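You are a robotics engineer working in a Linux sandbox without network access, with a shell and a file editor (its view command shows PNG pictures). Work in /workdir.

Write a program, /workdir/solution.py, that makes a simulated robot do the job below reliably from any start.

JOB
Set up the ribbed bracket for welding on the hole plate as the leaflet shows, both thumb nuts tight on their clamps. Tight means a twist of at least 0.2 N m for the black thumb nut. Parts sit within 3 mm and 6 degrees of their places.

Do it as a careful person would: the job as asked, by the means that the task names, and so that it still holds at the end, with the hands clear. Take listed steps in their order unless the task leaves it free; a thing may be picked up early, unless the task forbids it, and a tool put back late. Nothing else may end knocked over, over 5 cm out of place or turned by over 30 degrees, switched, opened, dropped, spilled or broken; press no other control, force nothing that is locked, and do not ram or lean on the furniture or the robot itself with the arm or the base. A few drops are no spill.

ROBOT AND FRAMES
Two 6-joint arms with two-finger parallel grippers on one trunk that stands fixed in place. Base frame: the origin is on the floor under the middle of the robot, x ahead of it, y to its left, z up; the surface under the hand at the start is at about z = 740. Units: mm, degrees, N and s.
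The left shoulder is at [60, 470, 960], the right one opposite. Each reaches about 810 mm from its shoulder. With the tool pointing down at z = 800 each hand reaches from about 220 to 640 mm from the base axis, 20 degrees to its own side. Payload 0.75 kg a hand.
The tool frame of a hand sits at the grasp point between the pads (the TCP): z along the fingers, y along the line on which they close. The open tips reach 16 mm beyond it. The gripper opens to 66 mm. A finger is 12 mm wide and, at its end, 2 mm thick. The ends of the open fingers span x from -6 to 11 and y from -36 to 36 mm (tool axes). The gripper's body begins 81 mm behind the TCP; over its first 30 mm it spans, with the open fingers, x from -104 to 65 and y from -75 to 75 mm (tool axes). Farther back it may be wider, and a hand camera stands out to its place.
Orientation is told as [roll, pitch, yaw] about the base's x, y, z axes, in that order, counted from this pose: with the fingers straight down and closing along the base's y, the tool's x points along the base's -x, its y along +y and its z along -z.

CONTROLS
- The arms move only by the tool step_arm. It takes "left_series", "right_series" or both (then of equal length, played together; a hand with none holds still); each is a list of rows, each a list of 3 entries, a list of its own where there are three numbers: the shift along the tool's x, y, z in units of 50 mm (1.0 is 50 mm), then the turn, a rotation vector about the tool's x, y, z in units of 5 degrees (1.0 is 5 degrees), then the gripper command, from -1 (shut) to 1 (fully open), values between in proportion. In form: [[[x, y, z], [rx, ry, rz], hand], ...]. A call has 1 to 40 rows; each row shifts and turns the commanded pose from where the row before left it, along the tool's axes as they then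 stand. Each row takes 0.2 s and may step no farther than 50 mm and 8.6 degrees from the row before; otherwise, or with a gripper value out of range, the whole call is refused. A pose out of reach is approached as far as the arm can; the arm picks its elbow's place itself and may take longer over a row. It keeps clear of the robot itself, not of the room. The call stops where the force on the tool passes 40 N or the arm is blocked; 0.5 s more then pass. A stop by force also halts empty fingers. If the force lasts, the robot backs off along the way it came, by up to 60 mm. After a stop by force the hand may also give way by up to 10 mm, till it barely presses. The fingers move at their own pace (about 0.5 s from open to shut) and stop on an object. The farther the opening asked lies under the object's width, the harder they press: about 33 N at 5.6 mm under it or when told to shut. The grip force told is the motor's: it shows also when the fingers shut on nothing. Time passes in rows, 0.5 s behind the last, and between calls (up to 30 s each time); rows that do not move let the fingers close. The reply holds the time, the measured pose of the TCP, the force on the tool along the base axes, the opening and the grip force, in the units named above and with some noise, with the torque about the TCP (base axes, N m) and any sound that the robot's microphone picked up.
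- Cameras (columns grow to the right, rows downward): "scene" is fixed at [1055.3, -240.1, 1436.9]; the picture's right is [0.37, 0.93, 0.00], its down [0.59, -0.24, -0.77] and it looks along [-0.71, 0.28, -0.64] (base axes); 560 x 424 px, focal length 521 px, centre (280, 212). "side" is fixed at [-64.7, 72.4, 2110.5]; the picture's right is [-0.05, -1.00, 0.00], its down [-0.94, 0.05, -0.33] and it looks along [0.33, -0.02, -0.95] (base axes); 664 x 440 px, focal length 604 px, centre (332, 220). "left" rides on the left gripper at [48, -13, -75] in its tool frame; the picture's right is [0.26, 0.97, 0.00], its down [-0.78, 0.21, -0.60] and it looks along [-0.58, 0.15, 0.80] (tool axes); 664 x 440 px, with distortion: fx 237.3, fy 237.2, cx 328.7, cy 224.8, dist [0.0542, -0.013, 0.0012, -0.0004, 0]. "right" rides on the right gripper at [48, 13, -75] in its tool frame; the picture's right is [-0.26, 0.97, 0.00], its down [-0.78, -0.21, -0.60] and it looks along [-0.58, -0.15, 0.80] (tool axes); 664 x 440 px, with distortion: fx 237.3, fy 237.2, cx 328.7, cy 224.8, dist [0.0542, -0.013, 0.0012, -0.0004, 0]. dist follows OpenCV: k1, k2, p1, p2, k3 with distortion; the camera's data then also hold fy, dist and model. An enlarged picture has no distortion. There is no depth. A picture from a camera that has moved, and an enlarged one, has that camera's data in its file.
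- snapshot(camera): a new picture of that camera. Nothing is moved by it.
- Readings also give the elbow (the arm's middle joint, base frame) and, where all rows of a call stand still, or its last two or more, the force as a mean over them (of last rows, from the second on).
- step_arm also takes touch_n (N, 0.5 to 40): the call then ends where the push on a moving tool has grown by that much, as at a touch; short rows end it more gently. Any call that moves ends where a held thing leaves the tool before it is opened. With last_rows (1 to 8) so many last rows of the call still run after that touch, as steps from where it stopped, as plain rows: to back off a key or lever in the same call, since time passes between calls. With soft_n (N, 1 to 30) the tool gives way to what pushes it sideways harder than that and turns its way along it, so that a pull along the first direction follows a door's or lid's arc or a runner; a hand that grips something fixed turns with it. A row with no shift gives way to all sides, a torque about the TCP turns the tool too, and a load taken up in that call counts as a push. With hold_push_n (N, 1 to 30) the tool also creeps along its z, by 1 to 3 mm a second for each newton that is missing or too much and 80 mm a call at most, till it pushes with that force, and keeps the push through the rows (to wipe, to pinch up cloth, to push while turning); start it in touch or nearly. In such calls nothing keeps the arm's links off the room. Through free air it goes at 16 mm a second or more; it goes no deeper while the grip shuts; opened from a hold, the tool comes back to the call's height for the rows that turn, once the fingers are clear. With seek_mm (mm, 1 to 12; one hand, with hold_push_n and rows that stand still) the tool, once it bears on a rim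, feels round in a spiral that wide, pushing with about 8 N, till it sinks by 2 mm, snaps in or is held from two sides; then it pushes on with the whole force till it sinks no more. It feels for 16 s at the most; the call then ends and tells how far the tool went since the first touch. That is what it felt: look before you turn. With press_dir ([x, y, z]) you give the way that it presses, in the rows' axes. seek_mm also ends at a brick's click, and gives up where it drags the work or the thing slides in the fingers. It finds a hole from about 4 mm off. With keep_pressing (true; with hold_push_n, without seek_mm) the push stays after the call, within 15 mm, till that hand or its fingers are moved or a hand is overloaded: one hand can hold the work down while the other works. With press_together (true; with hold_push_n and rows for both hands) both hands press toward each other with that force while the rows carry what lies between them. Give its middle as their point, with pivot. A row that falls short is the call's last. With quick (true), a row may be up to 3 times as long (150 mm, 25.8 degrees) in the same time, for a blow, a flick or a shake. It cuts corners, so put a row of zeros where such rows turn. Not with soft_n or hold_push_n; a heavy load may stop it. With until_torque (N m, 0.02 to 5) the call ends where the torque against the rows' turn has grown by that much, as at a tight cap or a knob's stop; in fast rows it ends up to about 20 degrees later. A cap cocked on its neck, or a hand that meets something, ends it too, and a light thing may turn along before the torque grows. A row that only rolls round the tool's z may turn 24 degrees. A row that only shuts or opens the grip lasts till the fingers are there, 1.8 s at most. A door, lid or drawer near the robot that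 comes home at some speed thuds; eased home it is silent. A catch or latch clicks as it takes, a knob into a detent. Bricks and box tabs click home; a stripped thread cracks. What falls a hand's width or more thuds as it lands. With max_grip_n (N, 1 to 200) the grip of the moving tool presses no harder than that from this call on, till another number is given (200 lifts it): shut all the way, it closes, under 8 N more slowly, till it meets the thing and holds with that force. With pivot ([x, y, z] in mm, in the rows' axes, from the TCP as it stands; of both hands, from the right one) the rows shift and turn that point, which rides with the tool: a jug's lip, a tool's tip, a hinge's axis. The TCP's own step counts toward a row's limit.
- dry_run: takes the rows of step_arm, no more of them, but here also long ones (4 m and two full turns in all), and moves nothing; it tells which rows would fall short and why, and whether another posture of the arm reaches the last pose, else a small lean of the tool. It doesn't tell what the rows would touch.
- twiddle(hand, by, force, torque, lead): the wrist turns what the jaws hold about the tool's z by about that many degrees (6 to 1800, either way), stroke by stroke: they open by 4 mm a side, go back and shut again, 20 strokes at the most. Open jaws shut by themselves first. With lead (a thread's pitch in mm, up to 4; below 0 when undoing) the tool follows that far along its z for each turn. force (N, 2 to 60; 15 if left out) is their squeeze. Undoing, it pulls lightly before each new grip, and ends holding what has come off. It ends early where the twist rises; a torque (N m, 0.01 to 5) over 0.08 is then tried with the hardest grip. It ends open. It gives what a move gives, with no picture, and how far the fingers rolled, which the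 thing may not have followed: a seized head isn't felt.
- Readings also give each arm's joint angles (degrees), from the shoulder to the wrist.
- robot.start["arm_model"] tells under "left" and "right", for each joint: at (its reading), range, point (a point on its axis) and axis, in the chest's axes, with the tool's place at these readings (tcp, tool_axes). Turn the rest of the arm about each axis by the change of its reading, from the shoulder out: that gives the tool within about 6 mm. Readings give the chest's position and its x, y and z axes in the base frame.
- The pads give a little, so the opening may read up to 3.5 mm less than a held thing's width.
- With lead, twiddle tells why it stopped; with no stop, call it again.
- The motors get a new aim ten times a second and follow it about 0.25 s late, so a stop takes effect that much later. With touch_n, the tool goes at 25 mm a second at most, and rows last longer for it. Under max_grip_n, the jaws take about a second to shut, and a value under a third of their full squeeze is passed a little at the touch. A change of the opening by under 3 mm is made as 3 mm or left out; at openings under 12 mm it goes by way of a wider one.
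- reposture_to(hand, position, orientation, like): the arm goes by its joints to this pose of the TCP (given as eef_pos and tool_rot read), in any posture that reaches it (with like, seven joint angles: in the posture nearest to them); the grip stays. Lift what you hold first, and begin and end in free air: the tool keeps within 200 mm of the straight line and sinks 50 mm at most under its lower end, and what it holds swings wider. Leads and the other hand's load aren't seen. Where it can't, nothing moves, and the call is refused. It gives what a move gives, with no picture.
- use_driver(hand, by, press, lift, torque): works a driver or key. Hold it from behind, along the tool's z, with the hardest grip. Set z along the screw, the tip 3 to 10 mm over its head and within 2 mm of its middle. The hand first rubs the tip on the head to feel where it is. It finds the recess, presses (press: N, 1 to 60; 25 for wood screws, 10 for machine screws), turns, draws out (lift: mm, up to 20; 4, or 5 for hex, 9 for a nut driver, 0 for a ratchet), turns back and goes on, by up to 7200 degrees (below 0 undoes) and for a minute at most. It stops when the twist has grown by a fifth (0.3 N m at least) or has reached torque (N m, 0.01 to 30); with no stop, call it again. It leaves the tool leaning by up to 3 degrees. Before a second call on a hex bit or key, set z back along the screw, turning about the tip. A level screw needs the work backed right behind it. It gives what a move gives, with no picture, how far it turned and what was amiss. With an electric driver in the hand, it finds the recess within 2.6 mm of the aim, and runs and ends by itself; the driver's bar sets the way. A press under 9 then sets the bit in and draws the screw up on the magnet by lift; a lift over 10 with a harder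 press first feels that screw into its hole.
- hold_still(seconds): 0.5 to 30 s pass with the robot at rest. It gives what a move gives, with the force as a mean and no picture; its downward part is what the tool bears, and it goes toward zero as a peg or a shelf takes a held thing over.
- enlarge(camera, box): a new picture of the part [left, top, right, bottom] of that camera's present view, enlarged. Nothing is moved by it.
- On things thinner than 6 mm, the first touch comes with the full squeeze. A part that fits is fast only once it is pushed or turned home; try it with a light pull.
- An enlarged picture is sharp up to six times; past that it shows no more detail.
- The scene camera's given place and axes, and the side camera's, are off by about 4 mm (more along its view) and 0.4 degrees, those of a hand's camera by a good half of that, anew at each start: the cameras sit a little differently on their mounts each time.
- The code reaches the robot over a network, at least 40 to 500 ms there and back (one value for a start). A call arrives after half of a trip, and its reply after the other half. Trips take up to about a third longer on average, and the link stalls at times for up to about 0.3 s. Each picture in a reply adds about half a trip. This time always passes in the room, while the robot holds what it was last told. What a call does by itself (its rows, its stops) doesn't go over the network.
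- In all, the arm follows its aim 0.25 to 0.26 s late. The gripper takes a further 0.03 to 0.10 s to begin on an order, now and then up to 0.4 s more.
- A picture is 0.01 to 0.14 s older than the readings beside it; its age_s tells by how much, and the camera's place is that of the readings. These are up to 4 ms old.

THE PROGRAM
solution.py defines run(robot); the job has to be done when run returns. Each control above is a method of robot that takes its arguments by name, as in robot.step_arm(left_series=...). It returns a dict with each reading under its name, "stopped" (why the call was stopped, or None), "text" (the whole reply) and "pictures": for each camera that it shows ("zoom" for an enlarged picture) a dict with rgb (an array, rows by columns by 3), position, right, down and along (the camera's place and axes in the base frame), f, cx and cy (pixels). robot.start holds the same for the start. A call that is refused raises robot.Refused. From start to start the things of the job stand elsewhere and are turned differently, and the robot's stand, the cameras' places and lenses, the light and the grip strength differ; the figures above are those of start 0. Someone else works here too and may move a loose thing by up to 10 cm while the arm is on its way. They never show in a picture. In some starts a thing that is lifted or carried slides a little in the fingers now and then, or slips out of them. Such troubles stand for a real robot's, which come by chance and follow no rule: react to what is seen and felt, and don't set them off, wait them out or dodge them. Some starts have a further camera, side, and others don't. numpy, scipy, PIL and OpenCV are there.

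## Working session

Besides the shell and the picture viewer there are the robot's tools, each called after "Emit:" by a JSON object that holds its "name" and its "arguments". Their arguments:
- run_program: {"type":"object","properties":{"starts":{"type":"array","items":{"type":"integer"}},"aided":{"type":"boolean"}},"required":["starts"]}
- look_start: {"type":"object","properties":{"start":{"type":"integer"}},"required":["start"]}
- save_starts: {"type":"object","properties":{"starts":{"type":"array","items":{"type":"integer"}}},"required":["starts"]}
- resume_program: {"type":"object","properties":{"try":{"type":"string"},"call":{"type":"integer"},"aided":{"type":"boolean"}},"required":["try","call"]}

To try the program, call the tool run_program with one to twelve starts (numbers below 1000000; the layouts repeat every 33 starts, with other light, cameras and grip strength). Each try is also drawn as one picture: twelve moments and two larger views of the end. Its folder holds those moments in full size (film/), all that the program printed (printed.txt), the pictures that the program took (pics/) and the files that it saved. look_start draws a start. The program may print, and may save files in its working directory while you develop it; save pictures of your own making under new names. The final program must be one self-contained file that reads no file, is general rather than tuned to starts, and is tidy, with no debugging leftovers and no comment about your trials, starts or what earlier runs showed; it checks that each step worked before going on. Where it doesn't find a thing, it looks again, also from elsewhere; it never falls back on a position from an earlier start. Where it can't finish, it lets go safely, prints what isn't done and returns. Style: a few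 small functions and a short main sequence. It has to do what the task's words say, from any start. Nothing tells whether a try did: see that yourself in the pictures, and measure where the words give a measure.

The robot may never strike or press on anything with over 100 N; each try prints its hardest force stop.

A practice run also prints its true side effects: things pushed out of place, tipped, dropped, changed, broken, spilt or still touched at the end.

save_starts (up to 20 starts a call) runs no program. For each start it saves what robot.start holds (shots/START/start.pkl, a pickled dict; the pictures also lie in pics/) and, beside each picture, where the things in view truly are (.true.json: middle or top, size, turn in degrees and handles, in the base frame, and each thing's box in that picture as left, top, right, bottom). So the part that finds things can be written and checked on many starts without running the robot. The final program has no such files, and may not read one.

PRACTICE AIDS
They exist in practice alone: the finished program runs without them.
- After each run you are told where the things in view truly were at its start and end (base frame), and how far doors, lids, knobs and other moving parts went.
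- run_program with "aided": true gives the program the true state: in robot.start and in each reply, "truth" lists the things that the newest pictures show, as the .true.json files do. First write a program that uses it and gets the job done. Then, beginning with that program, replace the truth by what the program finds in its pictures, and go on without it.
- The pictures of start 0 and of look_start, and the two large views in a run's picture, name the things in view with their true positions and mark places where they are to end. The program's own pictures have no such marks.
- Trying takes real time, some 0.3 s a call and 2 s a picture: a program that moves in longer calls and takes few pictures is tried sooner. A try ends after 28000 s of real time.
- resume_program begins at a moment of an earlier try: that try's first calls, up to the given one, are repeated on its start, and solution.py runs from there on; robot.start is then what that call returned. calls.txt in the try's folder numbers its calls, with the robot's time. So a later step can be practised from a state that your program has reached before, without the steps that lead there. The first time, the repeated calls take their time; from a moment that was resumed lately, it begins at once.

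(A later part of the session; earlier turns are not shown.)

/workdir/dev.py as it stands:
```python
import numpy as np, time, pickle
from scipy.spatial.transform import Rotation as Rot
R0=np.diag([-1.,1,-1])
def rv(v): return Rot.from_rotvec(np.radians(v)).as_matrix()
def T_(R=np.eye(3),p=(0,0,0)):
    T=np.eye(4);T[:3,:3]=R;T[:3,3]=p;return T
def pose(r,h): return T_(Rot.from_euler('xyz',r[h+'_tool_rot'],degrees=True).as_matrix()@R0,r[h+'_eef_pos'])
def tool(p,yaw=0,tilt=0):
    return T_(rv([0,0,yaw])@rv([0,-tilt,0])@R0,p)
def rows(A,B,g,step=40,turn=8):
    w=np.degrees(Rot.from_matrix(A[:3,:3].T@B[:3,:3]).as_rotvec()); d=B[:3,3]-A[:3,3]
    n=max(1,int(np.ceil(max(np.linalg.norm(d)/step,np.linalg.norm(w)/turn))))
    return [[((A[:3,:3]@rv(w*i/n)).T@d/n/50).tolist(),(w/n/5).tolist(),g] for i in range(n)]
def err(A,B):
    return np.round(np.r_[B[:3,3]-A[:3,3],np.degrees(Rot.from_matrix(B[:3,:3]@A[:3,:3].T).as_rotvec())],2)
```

```bash
cd /workdir; cat runs/*/printed.txt | tail -75 | grep -v "^{" | cut -c1-200
```

```text
['Refused', '__class__', '__delattr__', '__dict__', '__dir__', '__doc__', '__eq__', '__firstlineno__', '__format__', '__ge__', '__getattr__', '__getattribute__', '__getstate__', '__gt__', '__hash__', 
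3.24 times; it has an f, cx and cy of its own
t: 2.3
left_eef_pos: [396.9, 121.8, 900.4]
left_tool_rot: [0.5, 0.5, -29.9]
left_contact_force: [-9.9, 10.9, 0.0]
left_torque: [0.2, 0.31, 0.03]
left_gripper_width: 65.9
left_finger_force: 0.0
left_joint angles: [46.1, 29.9, 0.0, 77.7, -0.3, 73.1, 16.3]
left_elbow: [199.0, 325.0, 1189.8]
right_eef_pos: [351.3, -28.9, 1006.3]
right_tool_rot: [-0.9, 0.6, 0.4]
right_contact_force: [8.9, 14.1, 5.5]
right_torque: [-0.16, 0.24, 0.05]
right_gripper_width: 65.9
right_finger_force: 0.0
right_joint angles: [56.6, 39.7, 0.0, 40.1, 0.0, 101.3, 56.2]
right_elbow: [190.9, -271.8, 1153.0]
left joints allow a turn about the tool's z of: [190.0, -160.0]
chest position: [0.0, -0.1, 960.0]
chest axes: [[1.0, 0.0, 0.0], [0.0, 1.0, 0.0], [0.0, 0.0, 1.0]] [] 2.795532464981079
err [-3.1   1.8   0.4   0.68  0.18  0.1 ]
zero [-2.4   1.    0.    0.63  0.1   0.1 ] 3.2 1.423079490661621
zero [-2.2   0.9   0.1   0.63  0.1   0.1 ] 4.2 1.4018075466156006
zero [-2.    0.8   0.2   0.63  0.1   0.1 ] 5.2 1.3653130531311035
zero [-1.9   0.6   0.2   0.58  0.01  0.1 ] 6.2 1.9276478290557861
hold [-1.5   0.3   0.4   0.58  0.01  0.1 ]
0 1 [-1.2   0.1   0.4   0.53 -0.08  0.1 ] [46.1, 30.1, 0.0, 77.4, -0.4, 72.9, 16.3] [-2.5, 2.6, 1.8]
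0 1 [-0.8   0.1  -0.1   0.35 -0.2   0.1 ] [46.1, 30.1, 0.0, 77.4, -0.4, 72.8, 16.3] [4.4, -6.1, 3.1]
0 1 [-2.1   1.3  -2.4   0.58  0.01  0.1 ] [46.1, 30.1, 0.0, 77.9, -0.4, 72.5, 16.2] [6.8, -7.8, 2.4]
0 1 [-2.4   1.6  -3.4   0.63  0.1   0.1 ] [46.1, 30.1, 0.0, 78.1, -0.4, 72.4, 16.2] [8.0, -8.4, 2.1]
0 1 [-3.1   2.1  -4.6   0.77  0.13  0.1 ] [46.1, 30.1, 0.0, 78.3, -0.4, 72.3, 16.2] [8.9, -9.2, 0.7]
0 1 [-3.8   2.9  -6.    0.87  0.31  0.1 ] [46.1, 30.0, 0.0, 78.7, -0.4, 72.1, 16.2] [10.8, -10.2, 0.7]
0 -1 [-3.9   3.   -6.    0.87  0.31  0.1 ] [46.1, 30.0, 0.0, 78.7, -0.4, 72.1, 16.2] [6.0, -6.4, -2.0]
0 -1 [-3.9   3.   -5.9   0.87  0.31  0.1 ] [46.1, 30.0, 0.0, 78.7, -0.4, 72.1, 16.2] [-1.1, 0.3, -3.6]
0 -1 [-3.8   3.   -5.7   0.82  0.22  0.1 ] [46.1, 30.0, 0.0, 78.7, -0.4, 72.1, 16.2] [-4.5, 3.7, -3.2]
0 -1 [-2.8   2.2  -4.    0.72  0.05 -0.  ] [46.0, 30.0, 0.0, 78.3, -0.4, 72.3, 16.2] [-8.4, 8.9, -1.7]
0 -1 [-2.1   1.5  -2.9   0.58  0.01 -0.  ] [46.0, 30.0, 0.0, 78.1, -0.4, 72.3, 16.2] [-10.8, 10.4, -2.3]
0 -1 [-1.1   0.7  -1.3   0.48 -0.16 -0.  ] [46.0, 30.1, 0.0, 77.7, -0.4, 72.5, 16.2] [-11.3, 11.5, -1.3]
0 5 [-2.6   2.3  -4.4   0.77  0.13 -0.  ] [46.0, 30.1, 0.0, 78.3, -0.4, 72.3, 16.2] [8.6, -9.7, 2.1]
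0 -5 [-1.5   1.   -1.7   0.53 -0.08 -0.  ] [46.0, 30.1, 0.0, 77.7, -0.4, 72.6, 16.2] [-10.0, 10.7, -2.3]
1 1 [-1.    1.2  -1.5   0.53 -0.08 -0.  ] [46.0, 30.1, 0.0, 77.7, -0.4, 72.6, 16.1] [-6.8, 6.8, -0.3]
1 1 [-0.3   1.8  -1.4   0.53 -0.08 -0.  ] [45.9, 30.1, 0.0, 77.7, -0.4, 72.6, 16.0] [-8.5, 8.2, -0.1]
1 1 [ 1.2   3.1  -1.2   0.53 -0.08  0.1 ] [45.6, 30.1, 0.0, 77.6, -0.4, 72.6, 15.8] [-5.8, 5.7, -0.5]
1 1 [ 1.5   3.2  -1.2   0.53 -0.08  0.1 ] [45.6, 30.1, 0.0, 77.6, -0.4, 72.6, 15.8] [-2.3, 3.5, 0.6]
1 1 [ 2.6   4.2  -1.4   0.53 -0.08  0.1 ] [45.5, 30.1, 0.0, 77.6, -0.4, 72.6, 15.6] [-0.1, 0.2, 1.5]
1 1 [ 3.1   4.9  -1.4   0.53 -0.08  0.1 ] [45.4, 30.1, 0.0, 77.6, -0.4, 72.6, 15.5] [4.8, -5.8, 2.8]
1 -1 [ 3.1   5.   -1.5   0.53 -0.08  0.1 ] [45.3, 30.1, 0.0, 77.6, -0.4, 72.6, 15.5] [1.4, -1.9, 2.2]
1 -1 [ 3.1   5.   -1.6   0.53 -0.08  0.1 ] [45.3, 30.1, 0.0, 77.6, -0.4, 72.6, 15.5] [-1.8, 0.5, 0.1]
1 -1 [ 3.1   5.   -1.6   0.53 -0.08  0.1 ] [45.3, 30.1, 0.0, 77.6, -0.4, 72.6, 15.6] [-4.4, 3.8, 0.4]
1 -1 [ 2.3   4.2  -1.6   0.53 -0.08  0.1 ] [45.5, 30.1, 0.0, 77.6, -0.4, 72.6, 15.7] [-5.9, 6.5, -0.3]
1 -1 [ 1.5   3.2  -1.4   0.53 -0.08  0.1 ] [45.6, 30.1, 0.0, 77.6, -0.4, 72.6, 15.8] [-6.6, 6.7, -0.1]
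1 -1 [ 1.4   2.3  -1.5   0.48 -0.16  0.1 ] [45.7, 30.2, 0.0, 77.5, -0.5, 72.6, 15.9] [-11.5, 11.1, -1.4]
1 5 [ 3.1   3.8  -1.3   0.48 -0.16  0.1 ] [45.4, 30.2, 0.0, 77.4, -0.5, 72.6, 15.6] [-0.5, -0.6, 1.5]
1 -5 [ 2.2   2.9  -1.3   0.48 -0.16  0.1 ] [45.6, 30.2, 0.0, 77.4, -0.5, 72.6, 15.8] [-2.9, 3.3, 0.3]
2 1 [ 2.    2.6  -1.3   0.48 -0.16  0.1 ] [45.6, 30.2, 0.0, 77.4, -0.5, 72.6, 15.9] [-6.1, 4.6, 1.3]
2 1 [ 2.    2.5  -1.4   0.48 -0.16  0.1 ] [45.7, 30.2, 0.0, 77.4, -0.5, 72.6, 15.9] [-3.8, 4.6, 2.2]
2 1 [ 2.1   2.   -1.5   0.43 -0.25  0.1 ] [45.7, 30.2, 0.0, 77.4, -0.5, 72.5, 15.9] [-3.3, 4.6, 2.0]
2 1 [ 2.2   1.1  -1.6   0.25 -0.37  0.1 ] [45.7, 30.3, 0.0, 77.4, -0.5, 72.3, 15.9] [0.2, 0.1, 3.9]
2 1 [ 2.1   1.1  -1.9   0.25 -0.37  0.1 ] [45.8, 30.3, 0.0, 77.4, -0.5, 72.3, 15.9] [-0.9, 1.4, 4.7]
2 1 [ 2.5   0.5  -2.6   0.2  -0.46  0.1 ] [45.8, 30.4, 0.0, 77.4, -0.5, 72.0, 15.9] [0.7, 0.5, 3.9]
2 -1 [ 2.4   0.6  -3.    0.2  -0.46  0.1 ] [45.8, 30.4, 0.0, 77.5, -0.5, 72.0, 15.9] [3.1, -1.7, 3.1]
2 -1 [ 2.2   0.7  -3.3   0.2  -0.46  0.1 ] [45.8, 30.4, 0.0, 77.5, -0.5, 72.0, 15.9] [1.5, -1.6, 2.5]
2 -1 [ 2.    0.9  -3.5   0.25 -0.37  0.1 ] [45.8, 30.4, 0.0, 77.5, -0.5, 72.0, 16.0] [-2.5, 4.4, 0.0]
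2 -1 [ 1.7   1.2  -3.5   0.38 -0.34  0.1 ] [45.8, 30.4, 0.0, 77.5, -0.5, 72.2, 16.0] [-2.0, 2.0, -0.4]
2 -1 [ 1.4   1.6  -3.6   0.48 -0.16  0.1 ] [45.8, 30.4, 0.0, 77.5, -0.5, 72.3, 16.0] [-2.1, 2.9, -1.2]
2 -1 [ 1.    2.1  -3.6   0.67 -0.04  0.1 ] [45.8, 30.4, 0.0, 77.5, -0.5, 72.5, 16.0] [-4.5, 6.4, -2.3]
2 5 [ 1.8   1.2  -3.6   0.43 -0.25  0.1 ] [45.8, 30.4, 0.0, 77.5, -0.5, 72.2, 16.0] [-2.1, 3.5, 2.8]
2 -5 [ 1.1   1.7  -4.4   0.67 -0.04  0.1 ] [45.8, 30.5, 0.0, 77.5, -0.5, 72.5, 16.0] [-1.8, 2.1, -2.2]
taken ['stopped', 'text', 'taken', 'pictures'] 1.338817834854126
```

```bash
cd /workdir; cat >> dev.py <<'E'
class Dev:
    def __init__(s,robot):
        s.robot=robot; s.r=robot.start; s.cmd={h:pose(s.r,h) for h in('left','right')}; s.g={'left':1,'right':1}; s.log=[]
    def go(s,h,B,g=None,**k):
        if g is not None: s.g[h]=g
        rs=rows(s.cmd[h],B,s.g[h]); s.r=s.robot.step_arm(**{h+'_series':rs},**k); s.cmd[h]=B
        if s.r['stopped']: print('stopped',s.r['stopped'][:80])
        return s.r
    def grip(s,h,g,**k):
        s.g[h]=g; s.r=s.robot.step_arm(**{h+'_series':[[[0,0,0],[0,0,0],g]]},**k); return s.r
    def pic(s,h,name,box=None,at=None,zoom=1):
        if at is not None or zoom!=1:
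            c=np.array([329,212.]) if at is None else np.array(at,float)
            w=np.array([332,220])/zoom; c=np.clip(c,w,[664,440]-w); box=[*(c-w),*(c+w)]
        p=(s.robot.enlarge(camera=h,box=[int(round(b)) for b in box])['pictures']['zoom'] if box else s.robot.snapshot(camera=h)['pictures'][h])
        s.log.append(dict(name=name,cam=h,pic=p,r={k:v for k,v in s.r.items() if k not in('pictures','text')}))
    def save(s,f): pickle.dump(s.log,open(f,'wb'))
E
cat > solution.py <<'E'
import sys; sys.path.insert(0,'/workdir')
from dev import *
def run(robot):
    d=Dev(robot); L,R='left','right'
    d.go(R,tool([350,-300,950],0,0))
    d.go(L,tool([300,620,820],0,0))
    for g in (1,0,-0.5,-1):
        d.grip(L,g); d.pic(L,f'fing{g}',box=[0,0,664,440])
    d.pic(L,'fingraw'); d.pic(L,'tipz',zoom=4)
    d.grip(L,1)
    d.go(L,tool([400,300,900],0,0))
    d.go(L,tool([480,110,880],0,20)); d.pic(L,'hp1',box=[0,0,664,440]);d.pic(L,'hp1z',at=[329,110],zoom=2)
    d.go(L,tool([450,195,815],-20,10)); d.pic(L,'stud',box=[0,0,664,440]);d.pic(L,'studz',at=[329,150],zoom=3)
    d.go(L,tool([400,300,900],0,0))
    d.go(L,tool([425,360,830],0,20)); d.pic(L,'web',at=[329,130],zoom=1.7)
    d.go(L,tool([498,410,825],-90,20)); d.pic(L,'rib',at=[329,130],zoom=1.7)
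    d.go(L,tool([338,347,880],0,20))
    d.go(L,tool([338,347,790],0,25)); d.pic(L,'boss',at=[329,150],zoom=3)
    d.go(L,tool([363,268,790],0,25)); d.pic(L,'nut',at=[329,150],zoom=3)
    d.go(L,tool([233,288,800],-10,0))
    d.go(L,tool([243,288,785],-10,0)); d.pic(L,'clamp',at=[329,130],zoom=2.5)
    d.go(L,tool([243,288,850],-10,0))
    d.go(L,tool([235,166,825],-30,0)); d.pic(L,'pin',at=[329,130],zoom=2.5)
    d.go(L,tool([350,350,950],0,0))
    for n,p in (('cu',[326,-276]),('foot',[429,-237]),('top',[527,-256])):
        d.go(R,tool([p[0]+30,p[1],840],0,20)); d.pic(R,n,at=[329,110],zoom=1.6)
    d.save('/workdir/tmp/geo1.pkl')
E
```

```text
(no output)
```

Emit:
{"name": "run_program", "arguments": {"starts": [0], "aided": true}}

```text
start 0: the program ran to its end; ended at 48 s after 43 calls; force stops 0; side effects: none; picture: runs/005_start0/film.png
truly, at the start (base frame, mm): copper backing plate middle [326.0, -276.0, 752.0], turned -93.0 degrees; bracket foot plate middle [429.0, -237.0, 752.0], turned -91.0 degrees; bracket top plate middle [527.0, -256.0, 753.0], turned -91.0 degrees; bracket web middle [420.0, 360.0, 775.0], turned -90.0 degrees; bracket rib middle [498.0, 426.0, 770.0], turned 0.0 degrees; bracket rib middle [498.0, 382.0, 770.0], turned 0.0 degrees; bracket rib middle [498.0, 338.0, 770.0], turned 0.0 degrees; bracket rib middle [498.0, 294.0, 770.0], turned 0.0 degrees; locating pin middle [228.0, 166.0, 766.0], turned -54.0 degrees; weld boss middle [338.0, 347.0, 750.0], turned -36.0 degrees; strap clamp middle [233.0, 288.0, 747.0], turned -76.0 degrees; locating pin middle [301.0, 48.0, 766.0], turned 130.0 degrees; weld boss middle [558.0, 50.0, 750.0], turned 126.0 degrees; strap clamp middle [270.0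, 5.0, 747.0], turned 172.0 degrees; black thumb nut middle [363.0, 268.0, 748.0], turned -171.0 degrees; black thumb nut middle [298.0, -61.0, 748.0], turned -66.0 degrees
truly, at the end (base frame, mm): copper backing plate middle [326.0, -276.0, 752.0], turned -93.0 degrees; bracket foot plate middle [429.0, -237.0, 752.0], turned -91.0 degrees; bracket top plate middle [527.0, -256.0, 753.0], turned -91.0 degrees; bracket web middle [420.0, 360.0, 775.0], turned -90.0 degrees; bracket rib middle [498.0, 426.0, 770.0], turned 0.0 degrees; bracket rib middle [498.0, 382.0, 770.0], turned 0.0 degrees; bracket rib middle [498.0, 338.0, 770.0], turned 0.0 degrees; bracket rib middle [498.0, 294.0, 770.0], turned 0.0 degrees; locating pin middle [228.0, 166.0, 766.0], turned -54.0 degrees; weld boss middle [338.0, 347.0, 750.0], turned -36.0 degrees; strap clamp middle [233.0, 288.0, 747.0], turned -76.0 degrees; locating pin middle [301.0, 48.0, 766.0], turned 130.0 degrees; weld boss middle [558.0, 50.0, 750.0], turned 126.0 degrees; strap clamp middle [270.0, 5.0, 747.0], turned 172.0 degrees; black thumb nut middle [363.0, 268.0, 748.0], turned -171.0 degrees; black thumb nut middle [298.0, -61.0, 748.0], turned -66.0 degrees
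```

```bash
cd /workdir; cat > mont.py <<'E'
import pickle,sys,cv2,numpy as np
def mont(ims,f,cols=2,size=(664,440)):
    ims=[cv2.resize(i,size,interpolation=cv2.INTER_AREA) if i.shape[1::-1]!=size else i for i in ims]
    while len(ims)%cols: ims.append(ims[0]*0)
    cv2.imwrite(f,np.vstack([np.hstack(ims[i:i+cols]) for i in range(0,len(ims),cols)]))
if __name__=='__main__':
    L={e['name']:e for e in pickle.load(open(sys.argv[1],'rb'))}
    ims=[]
    for n in sys.argv[3:]:
        im=L[n]['pic']['rgb'][:,:,::-1].copy(); cv2.putText(im,n,(5,20),0,.7,(0,255,255),2); ims.append(im)
    mont(ims,sys.argv[2])
E
ls runs/005*/ ; python3 mont.py tmp/geo1.pkl tmp/a.png fing1 fing-0.5 fingraw tipz hp1z studz;python3 mont.py tmp/geo1.pkl tmp/b.png web rib boss nut clamp pin foot top
```

```text
calls.txt
film
film.png
pics
printed.txt
solution.py
```

View /workdir/tmp/a.png

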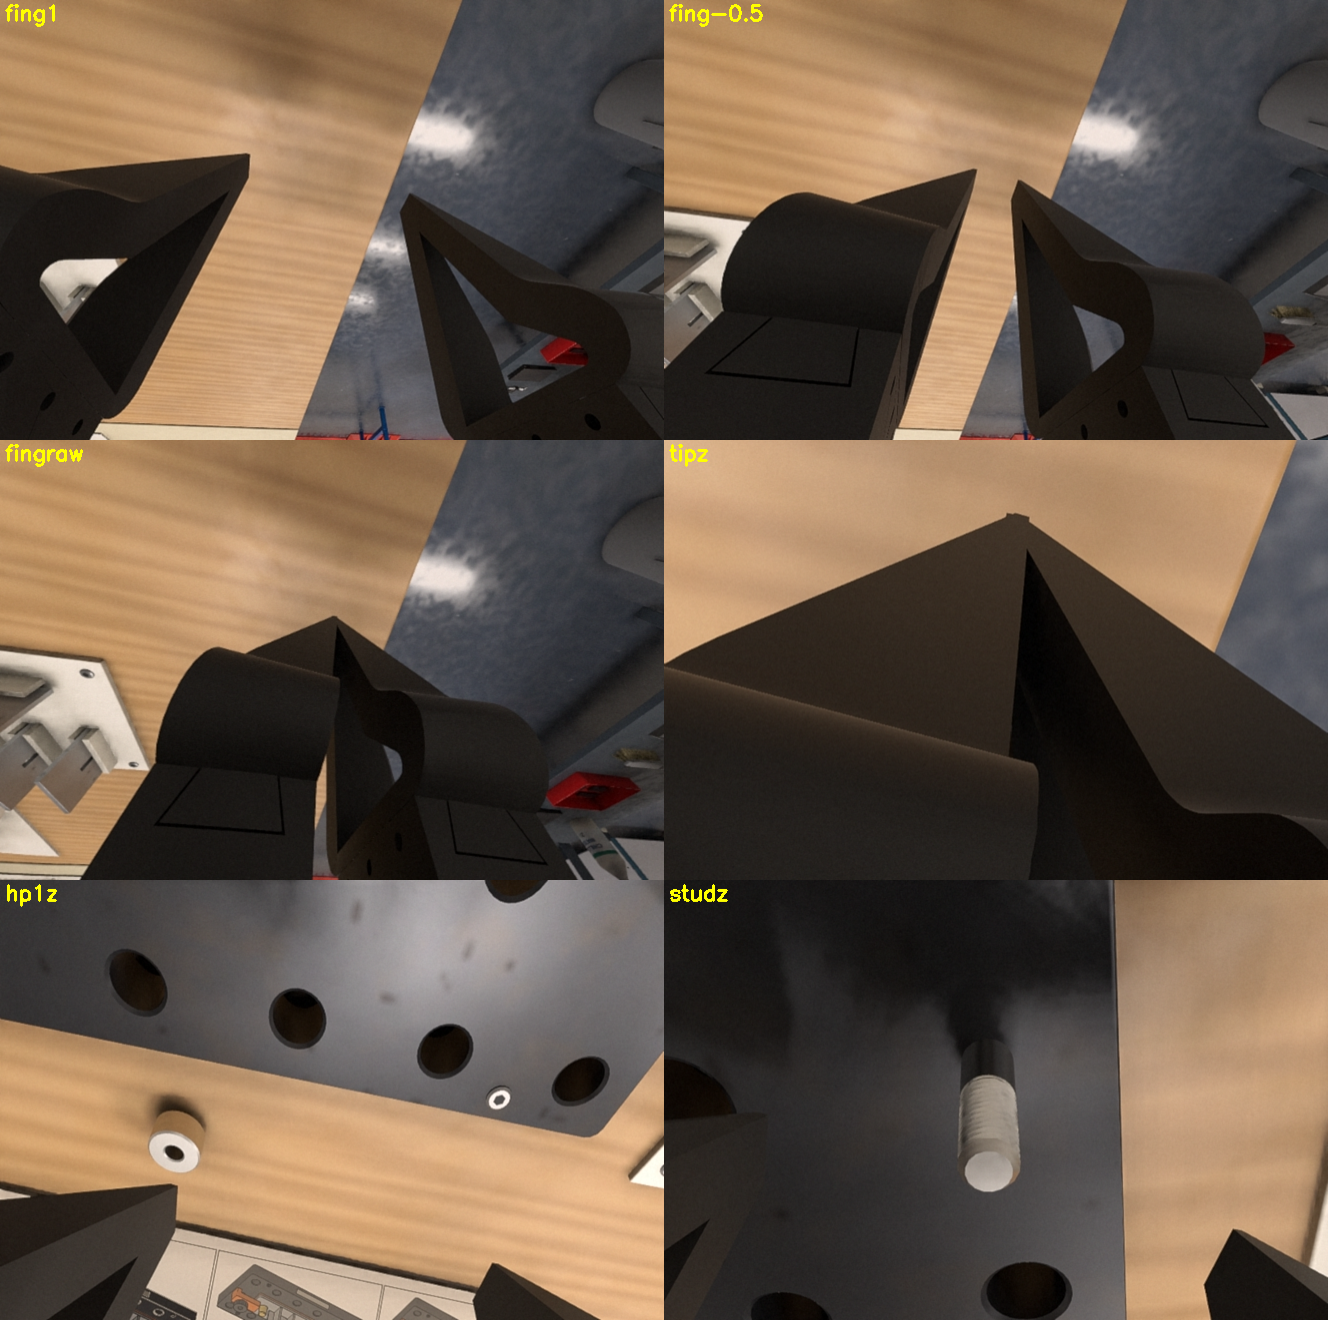

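View /workdir/tmp/b.png

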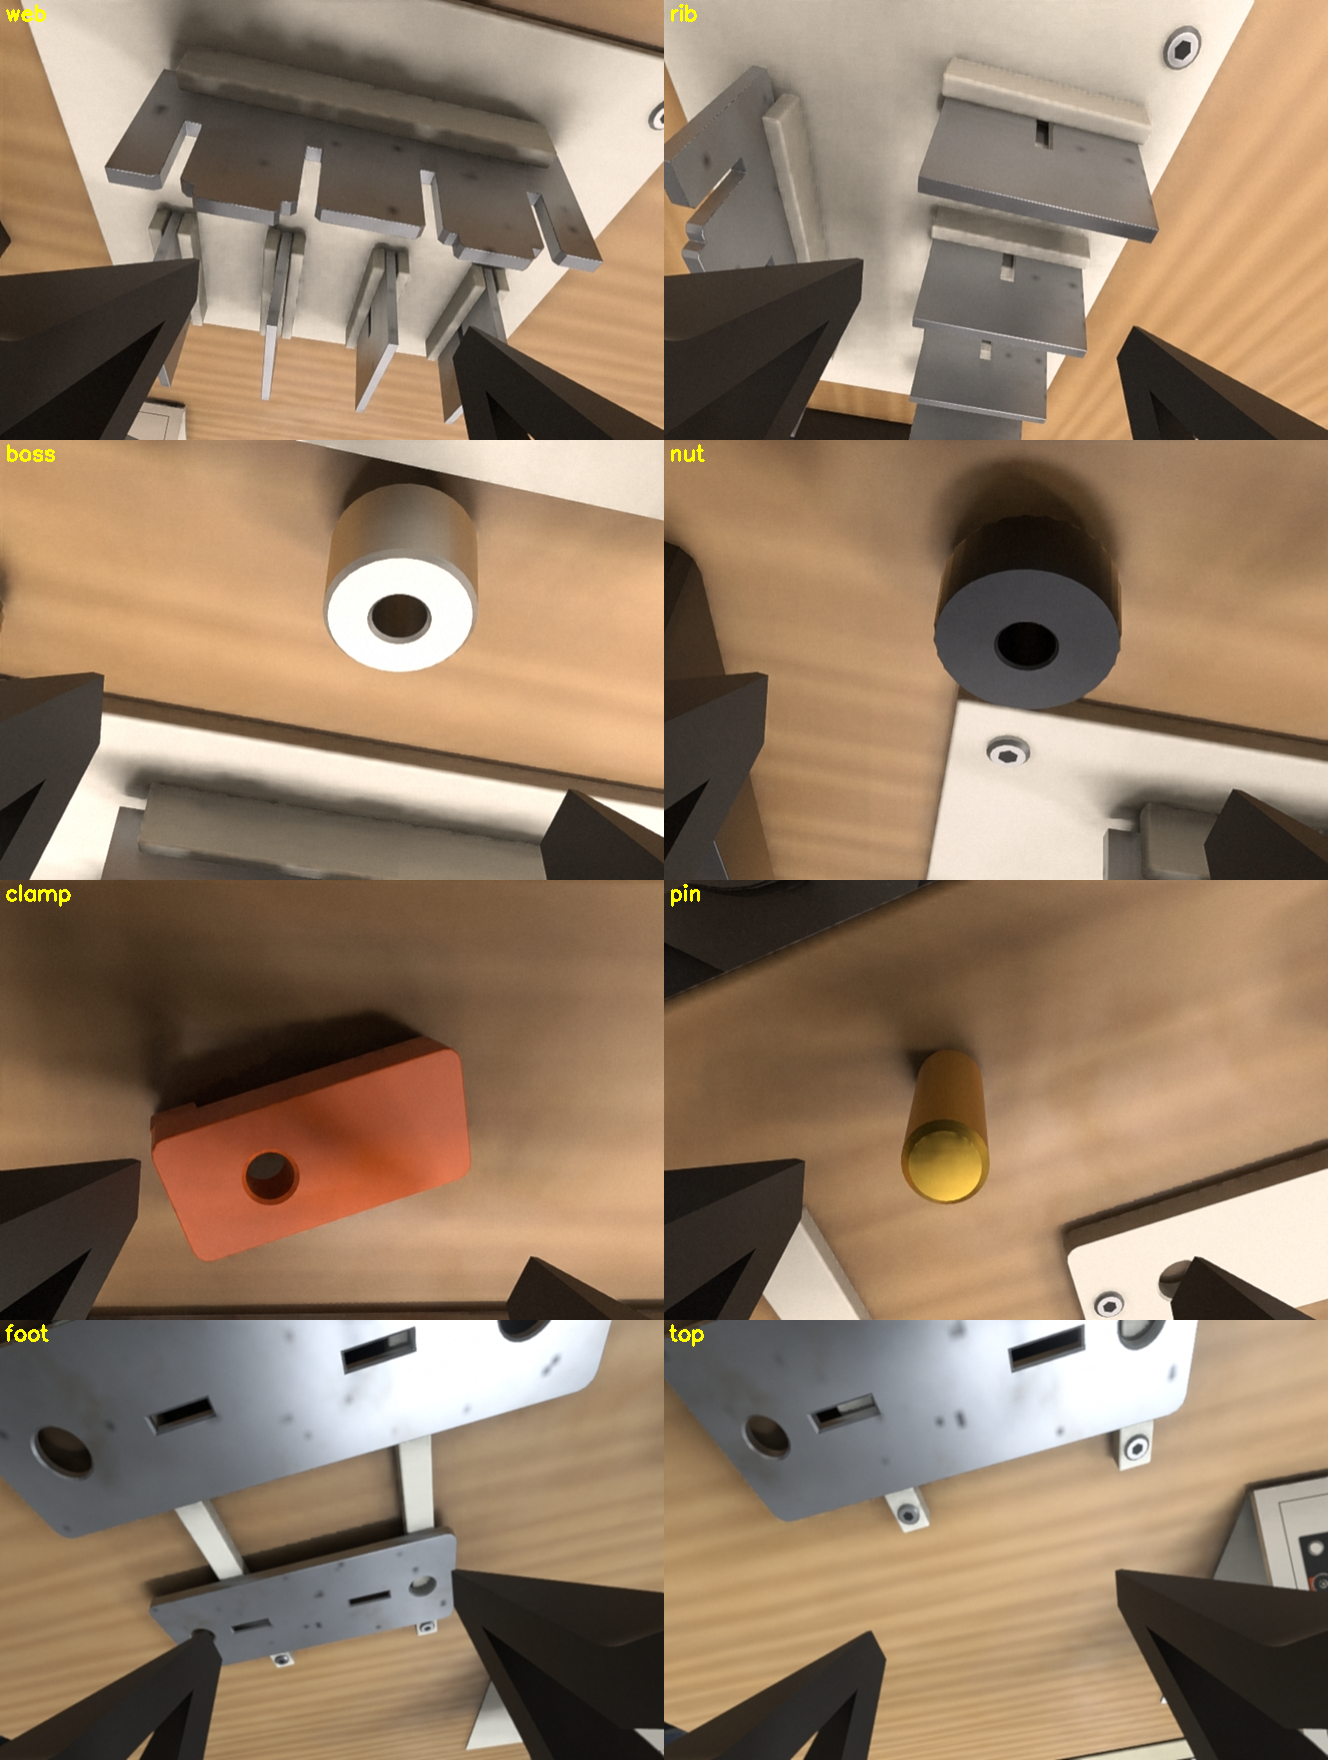

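```bash
cd /workdir; cat >> dev.py <<'E'
def zoom_at(d,cam,P,name,z=6):
    p=d.robot.start['pictures'][cam]; H,W=p['rgb'].shape[:2]
    v=np.array(P,float)-p['position']; c=np.array([v@p['right'],v@p['down']])/(v@p['along'])*p['f']+[p['cx'],p['cy']]
    w=np.array([W,H])/2/z; c=np.clip(c,w,[W,H]-w); d.pic(cam,name,box=[*(c-w),*(c+w)])
E
cat > solution.py <<'E'
import sys; sys.path.insert(0,'/workdir')
from dev import *
def run(robot):
    d=Dev(robot); L,R='left','right'
    d.go(R,tool([250,-500,1050],0,0))
    d.go(L,tool([300,550,1050],0,0))
    for c in ('scene','side'):
        zoom_at(d,c,[440,70,765],c+'hp',3); zoom_at(d,c,[440,170,765],c+'hpl'); zoom_at(d,c,[430,-240,752],c+'foot',4.5);zoom_at(d,c,[527,-256,752],c+'top',5);zoom_at(d,c,[326,-276,752],c+'cu',4.5); zoom_at(d,c,[460,360,765],c+'rack',4)
    zoom_at(d,'scene',[233,288,747],'clampz');zoom_at(d,'scene',[290,0,747],'smallz')
    sc=robot.start['pictures']['scene']; P=np.array([450,250,950.])
    v=P-sc['position']; v/=np.linalg.norm(v); z=np.array([0,0,-1.]); z-=v*(v@z); z/=np.linalg.norm(z)
    A=T_(np.c_[v,np.cross(z,v),z],P); B=A@T_(rv([0,0,90]))
    d.go(L,A); zoom_at(d,'scene',P-z*70,'gA',2.2); zoom_at(d,'scene',P-z*25,'gAz',5)
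    d.grip(L,-1); zoom_at(d,'scene',P-z*70,'gAc',2.2); zoom_at(d,'scene',P-z*25,'gAcz',5);d.grip(L,1)
    d.go(L,B); zoom_at(d,'scene',P-z*70,'gB',2.2); zoom_at(d,'scene',P-z*25,'gBz',5)
    d.go(L,tool([420,360,870],0,0),g=-0.2); d.go(L,tool([420,360,800],0,0)); d.pic(L,'webpre',zoom=1.5);d.grip(L,1); 
    d.go(L,tool([420,360,870],0,0)); d.go(L,tool([420,360,870],-90,0)); d.go(L,tool([420,360,805],-90,0),g=0.3); d.pic(L,'webpre2',zoom=1.5); d.grip(L,-1); print(d.r['left_gripper_width'])
    d.go(L,tool([420,360,900],-90,0)); d.pic(L,'webheld',zoom=1.5)
    d.go(L,B); zoom_at(d,'scene',P+z*20,'webB',5)
    d.go(L,tool([420,420,900],-90,0));d.go(L,tool([420,560,800],-90,0)); d.grip(L,0.3); d.go(L,tool([420,560,900],-90,0))
    d.go(L,tool([498,382,870],0,0)); d.go(L,tool([498,382,795],0,0),g=0); d.grip(L,-1); print(d.r['left_gripper_width'])
    d.go(L,tool([498,382,900],0,0)); d.pic(L,'ribheld',zoom=1.5)
    d.go(L,B); zoom_at(d,'scene',P+z*20,'ribB',6)
    d.save('/workdir/tmp/geo2.pkl')
E
```

```text
(no output)
```

Emit:
{"name": "run_program", "arguments": {"starts": [0], "aided": true}}

```text
start 0: the program ran to its end; ended at 68 s after 50 calls; force stops 1, the hardest at 40 N; side effects: none; picture: runs/006_start0/film.png
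truly, at the start (base frame, mm): copper backing plate middle [326.0, -276.0, 752.0], turned -93.0 degrees; bracket foot plate middle [429.0, -237.0, 752.0], turned -91.0 degrees; bracket top plate middle [527.0, -256.0, 753.0], turned -91.0 degrees; bracket web middle [420.0, 360.0, 775.0], turned -90.0 degrees; bracket rib middle [498.0, 426.0, 770.0], turned 0.0 degrees; bracket rib middle [498.0, 382.0, 770.0], turned 0.0 degrees; bracket rib middle [498.0, 338.0, 770.0], turned 0.0 degrees; bracket rib middle [498.0, 294.0, 770.0], turned 0.0 degrees; locating pin middle [228.0, 166.0, 766.0], turned -54.0 degrees; weld boss middle [338.0, 347.0, 750.0], turned -36.0 degrees; strap clamp middle [233.0, 288.0, 747.0], turned -76.0 degrees; locating pin middle [301.0, 48.0, 766.0], turned 130.0 degrees; weld boss middle [558.0, 50.0, 750.0], turned 126.0 degrees; strap clamp middle [270.0, 5.0, 747.0], turned 172.0 degrees; black thumb nut middle [363.0, 268.0, 748.0], turned -171.0 degrees; black thumb nut middle [298.0, -61.0, 748.0], turned -66.0 degrees
truly, at the end (base frame, mm): copper backing plate middle [326.0, -276.0, 752.0], turned -93.0 degrees; bracket foot plate middle [429.0, -237.0, 752.0], turned -91.0 degrees; bracket top plate middle [527.0, -256.0, 753.0], turned -91.0 degrees; bracket web middle [496.0, 380.0, 797.0], turned -89.0 degrees; bracket rib middle [497.0, 426.0, 770.0], turned 0.0 degrees; bracket rib middle [498.0, 382.0, 770.0], turned 0.0 degrees; bracket rib middle [498.0, 336.0, 770.0], turned 0.0 degrees; bracket rib middle [498.0, 294.0, 770.0], turned 0.0 degrees; locating pin middle [228.0, 166.0, 766.0], turned -54.0 degrees; weld boss middle [338.0, 347.0, 750.0], turned -36.0 degrees; strap clamp middle [233.0, 288.0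, 747.0], turned -76.0 degrees; locating pin middle [301.0, 48.0, 766.0], turned 130.0 degrees; weld boss middle [558.0, 50.0, 750.0], turned 126.0 degrees; strap clamp middle [270.0, 5.0, 747.0], turned 172.0 degrees; black thumb nut middle [363.0, 268.0, 748.0], turned -171.0 degrees; black thumb nut middle [298.0, -61.0, 748.0], turned -66.0 degrees
26.9
stopped stopped in row 2 (left hand): the force on the tool passed its limit at 40 N (th
0.0
```

```bash
cd /workdir; python3 mont.py tmp/geo2.pkl tmp/a.png gA gB gAz gBz webB ribB webheld ribheld
```

```text
(no output)
```

View /workdir/tmp/a.png

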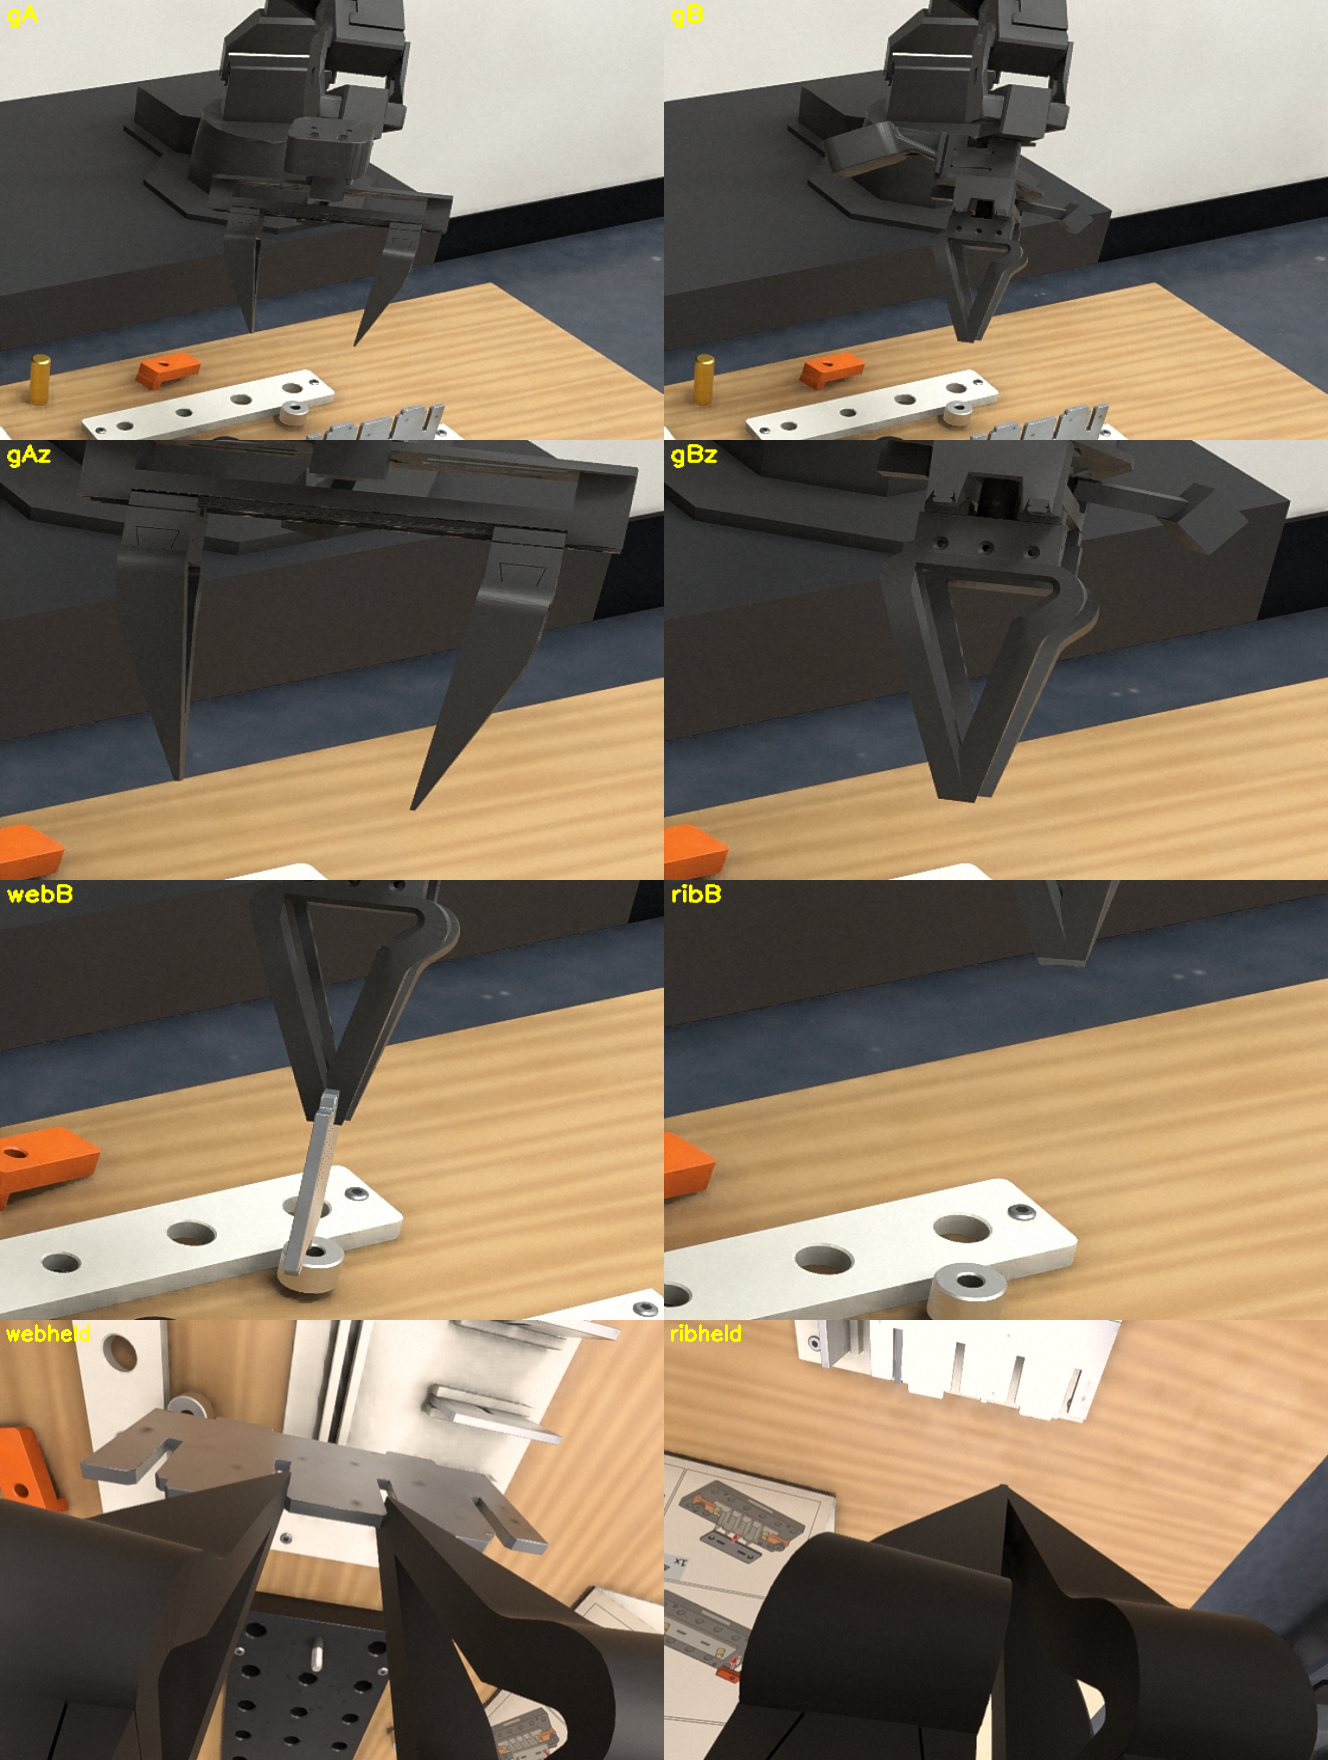

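```bash
cd /workdir; cat > tmp/rect.py <<'E'
import pickle, numpy as np, cv2,sys
def rect(p,O,ex,ey,wx,wy,res,grid=10):
    xs=np.arange(-wx,wx,res); ys=np.arange(wy,-wy,-res)
    X,Y=np.meshgrid(xs,ys)
    P=np.array(O)+X[...,None]*np.array(ex)+Y[...,None]*np.array(ey)-p['position']
    u=P@p['right']/(P@p['along'])*p['f']+p['cx']; v=P@p['down']/(P@p['along'])*p['f']+p['cy']
    im=cv2.remap(p['rgb'][:,:,::-1].copy(),(u-.5).astype('f4'),(v-.5).astype('f4'),cv2.INTER_CUBIC)
    return im
if __name__=='__main__':
    L={e['name']:e['pic'] for e in pickle.load(open('tmp/geo2.pkl','rb'))}
    a=rect(L['sidehp'],[440,70,765],[0,-1,0],[1,0,0],160,85,.25)
    b=rect(L['sidefoot'],[429,-237,755],[0,-1,0],[1,0,0],160,40,.25)
    c=rect(L['sidetop'],[527,-256,756],[0,-1,0],[1,0,0],160,40,.25)
    e=rect(L['scenerack'],[422,360,775],[0,1,0],[0,0,1],80,40,.25)
    f=rect(L['scenerack'],[498,292,770],[1,0,0],[0,0,1],40,40,.25)
    g=rect(L['clampz'],[245,288,747],[0.242,-.97,0],[0,0,1],40,40,.25)
    cv2.imwrite('tmp/a.png',np.vstack([a,b,c,np.hstack([e,f,g])]))
E
python3 tmp/rect.py
cat > solution.py <<'E'
import sys; sys.path.insert(0,'/workdir')
from dev import *
def run(robot):
    d=Dev(robot); L,R='left','right'
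    zoom_at(d,'scene',[402,208,751],'s1');zoom_at(d,'side',[402,208,751],'s2')
    d.go(R,tool([250,-500,1050],0,0))
    d.go(L,tool([402,208,880],0,0));d.go(L,tool([402,208,790],0,25)); d.pic(L,'boss',at=[329,130],zoom=2.5)
    d.go(L,tool([402,208,880],0,0))
    d.go(L,tool([284,134,880],-30,0));d.go(L,tool([300,134,790],-15,30)); d.pic(L,'clamp',at=[329,130],zoom=2.)
    d.go(L,tool([400,310,900],0,0))
    d.go(L,tool([470,310,900],-90,0));d.go(L,tool([470,310,805],-90,0),g=0); d.grip(L,-1); print(d.r['left_gripper_width'])
    d.go(L,tool([470,310,900],-90,0)); d.pic(L,'webheld',zoom=1.5,at=[329,130])
    sc=robot.start['pictures']['scene']; P=np.array([480,200,900.])
    v=P-sc['position']; v/=np.linalg.norm(v); z=np.array([0,0,-1.]); z-=v*(v@z); z/=np.linalg.norm(z)
    B=T_(np.c_[np.cross(v,z),v,z],P)
    if B[0,0]>0: B=B@T_(rv([0,0,180]))
    d.go(L,B); zoom_at(d,'scene',P+z*20,'webB',5)
    d.go(L,tool([420,420,900],-60,0));d.go(L,tool([420,560,810],-60,0)); d.grip(L,0.3); d.go(L,tool([420,560,900],-60,0))
    d.go(L,tool([548,332,870],0,0)); d.go(L,tool([548,332,795],0,0),g=0); d.grip(L,-1); print(d.r['left_gripper_width'])
    d.go(L,tool([548,332,900],0,0)); d.pic(L,'ribheld',zoom=1.5,at=[329,130])
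    d.go(L,B); zoom_at(d,'scene',P+z*20,'ribB',6)
    d.save('/workdir/tmp/geo3.pkl')
E
```

```text
(no output)
```

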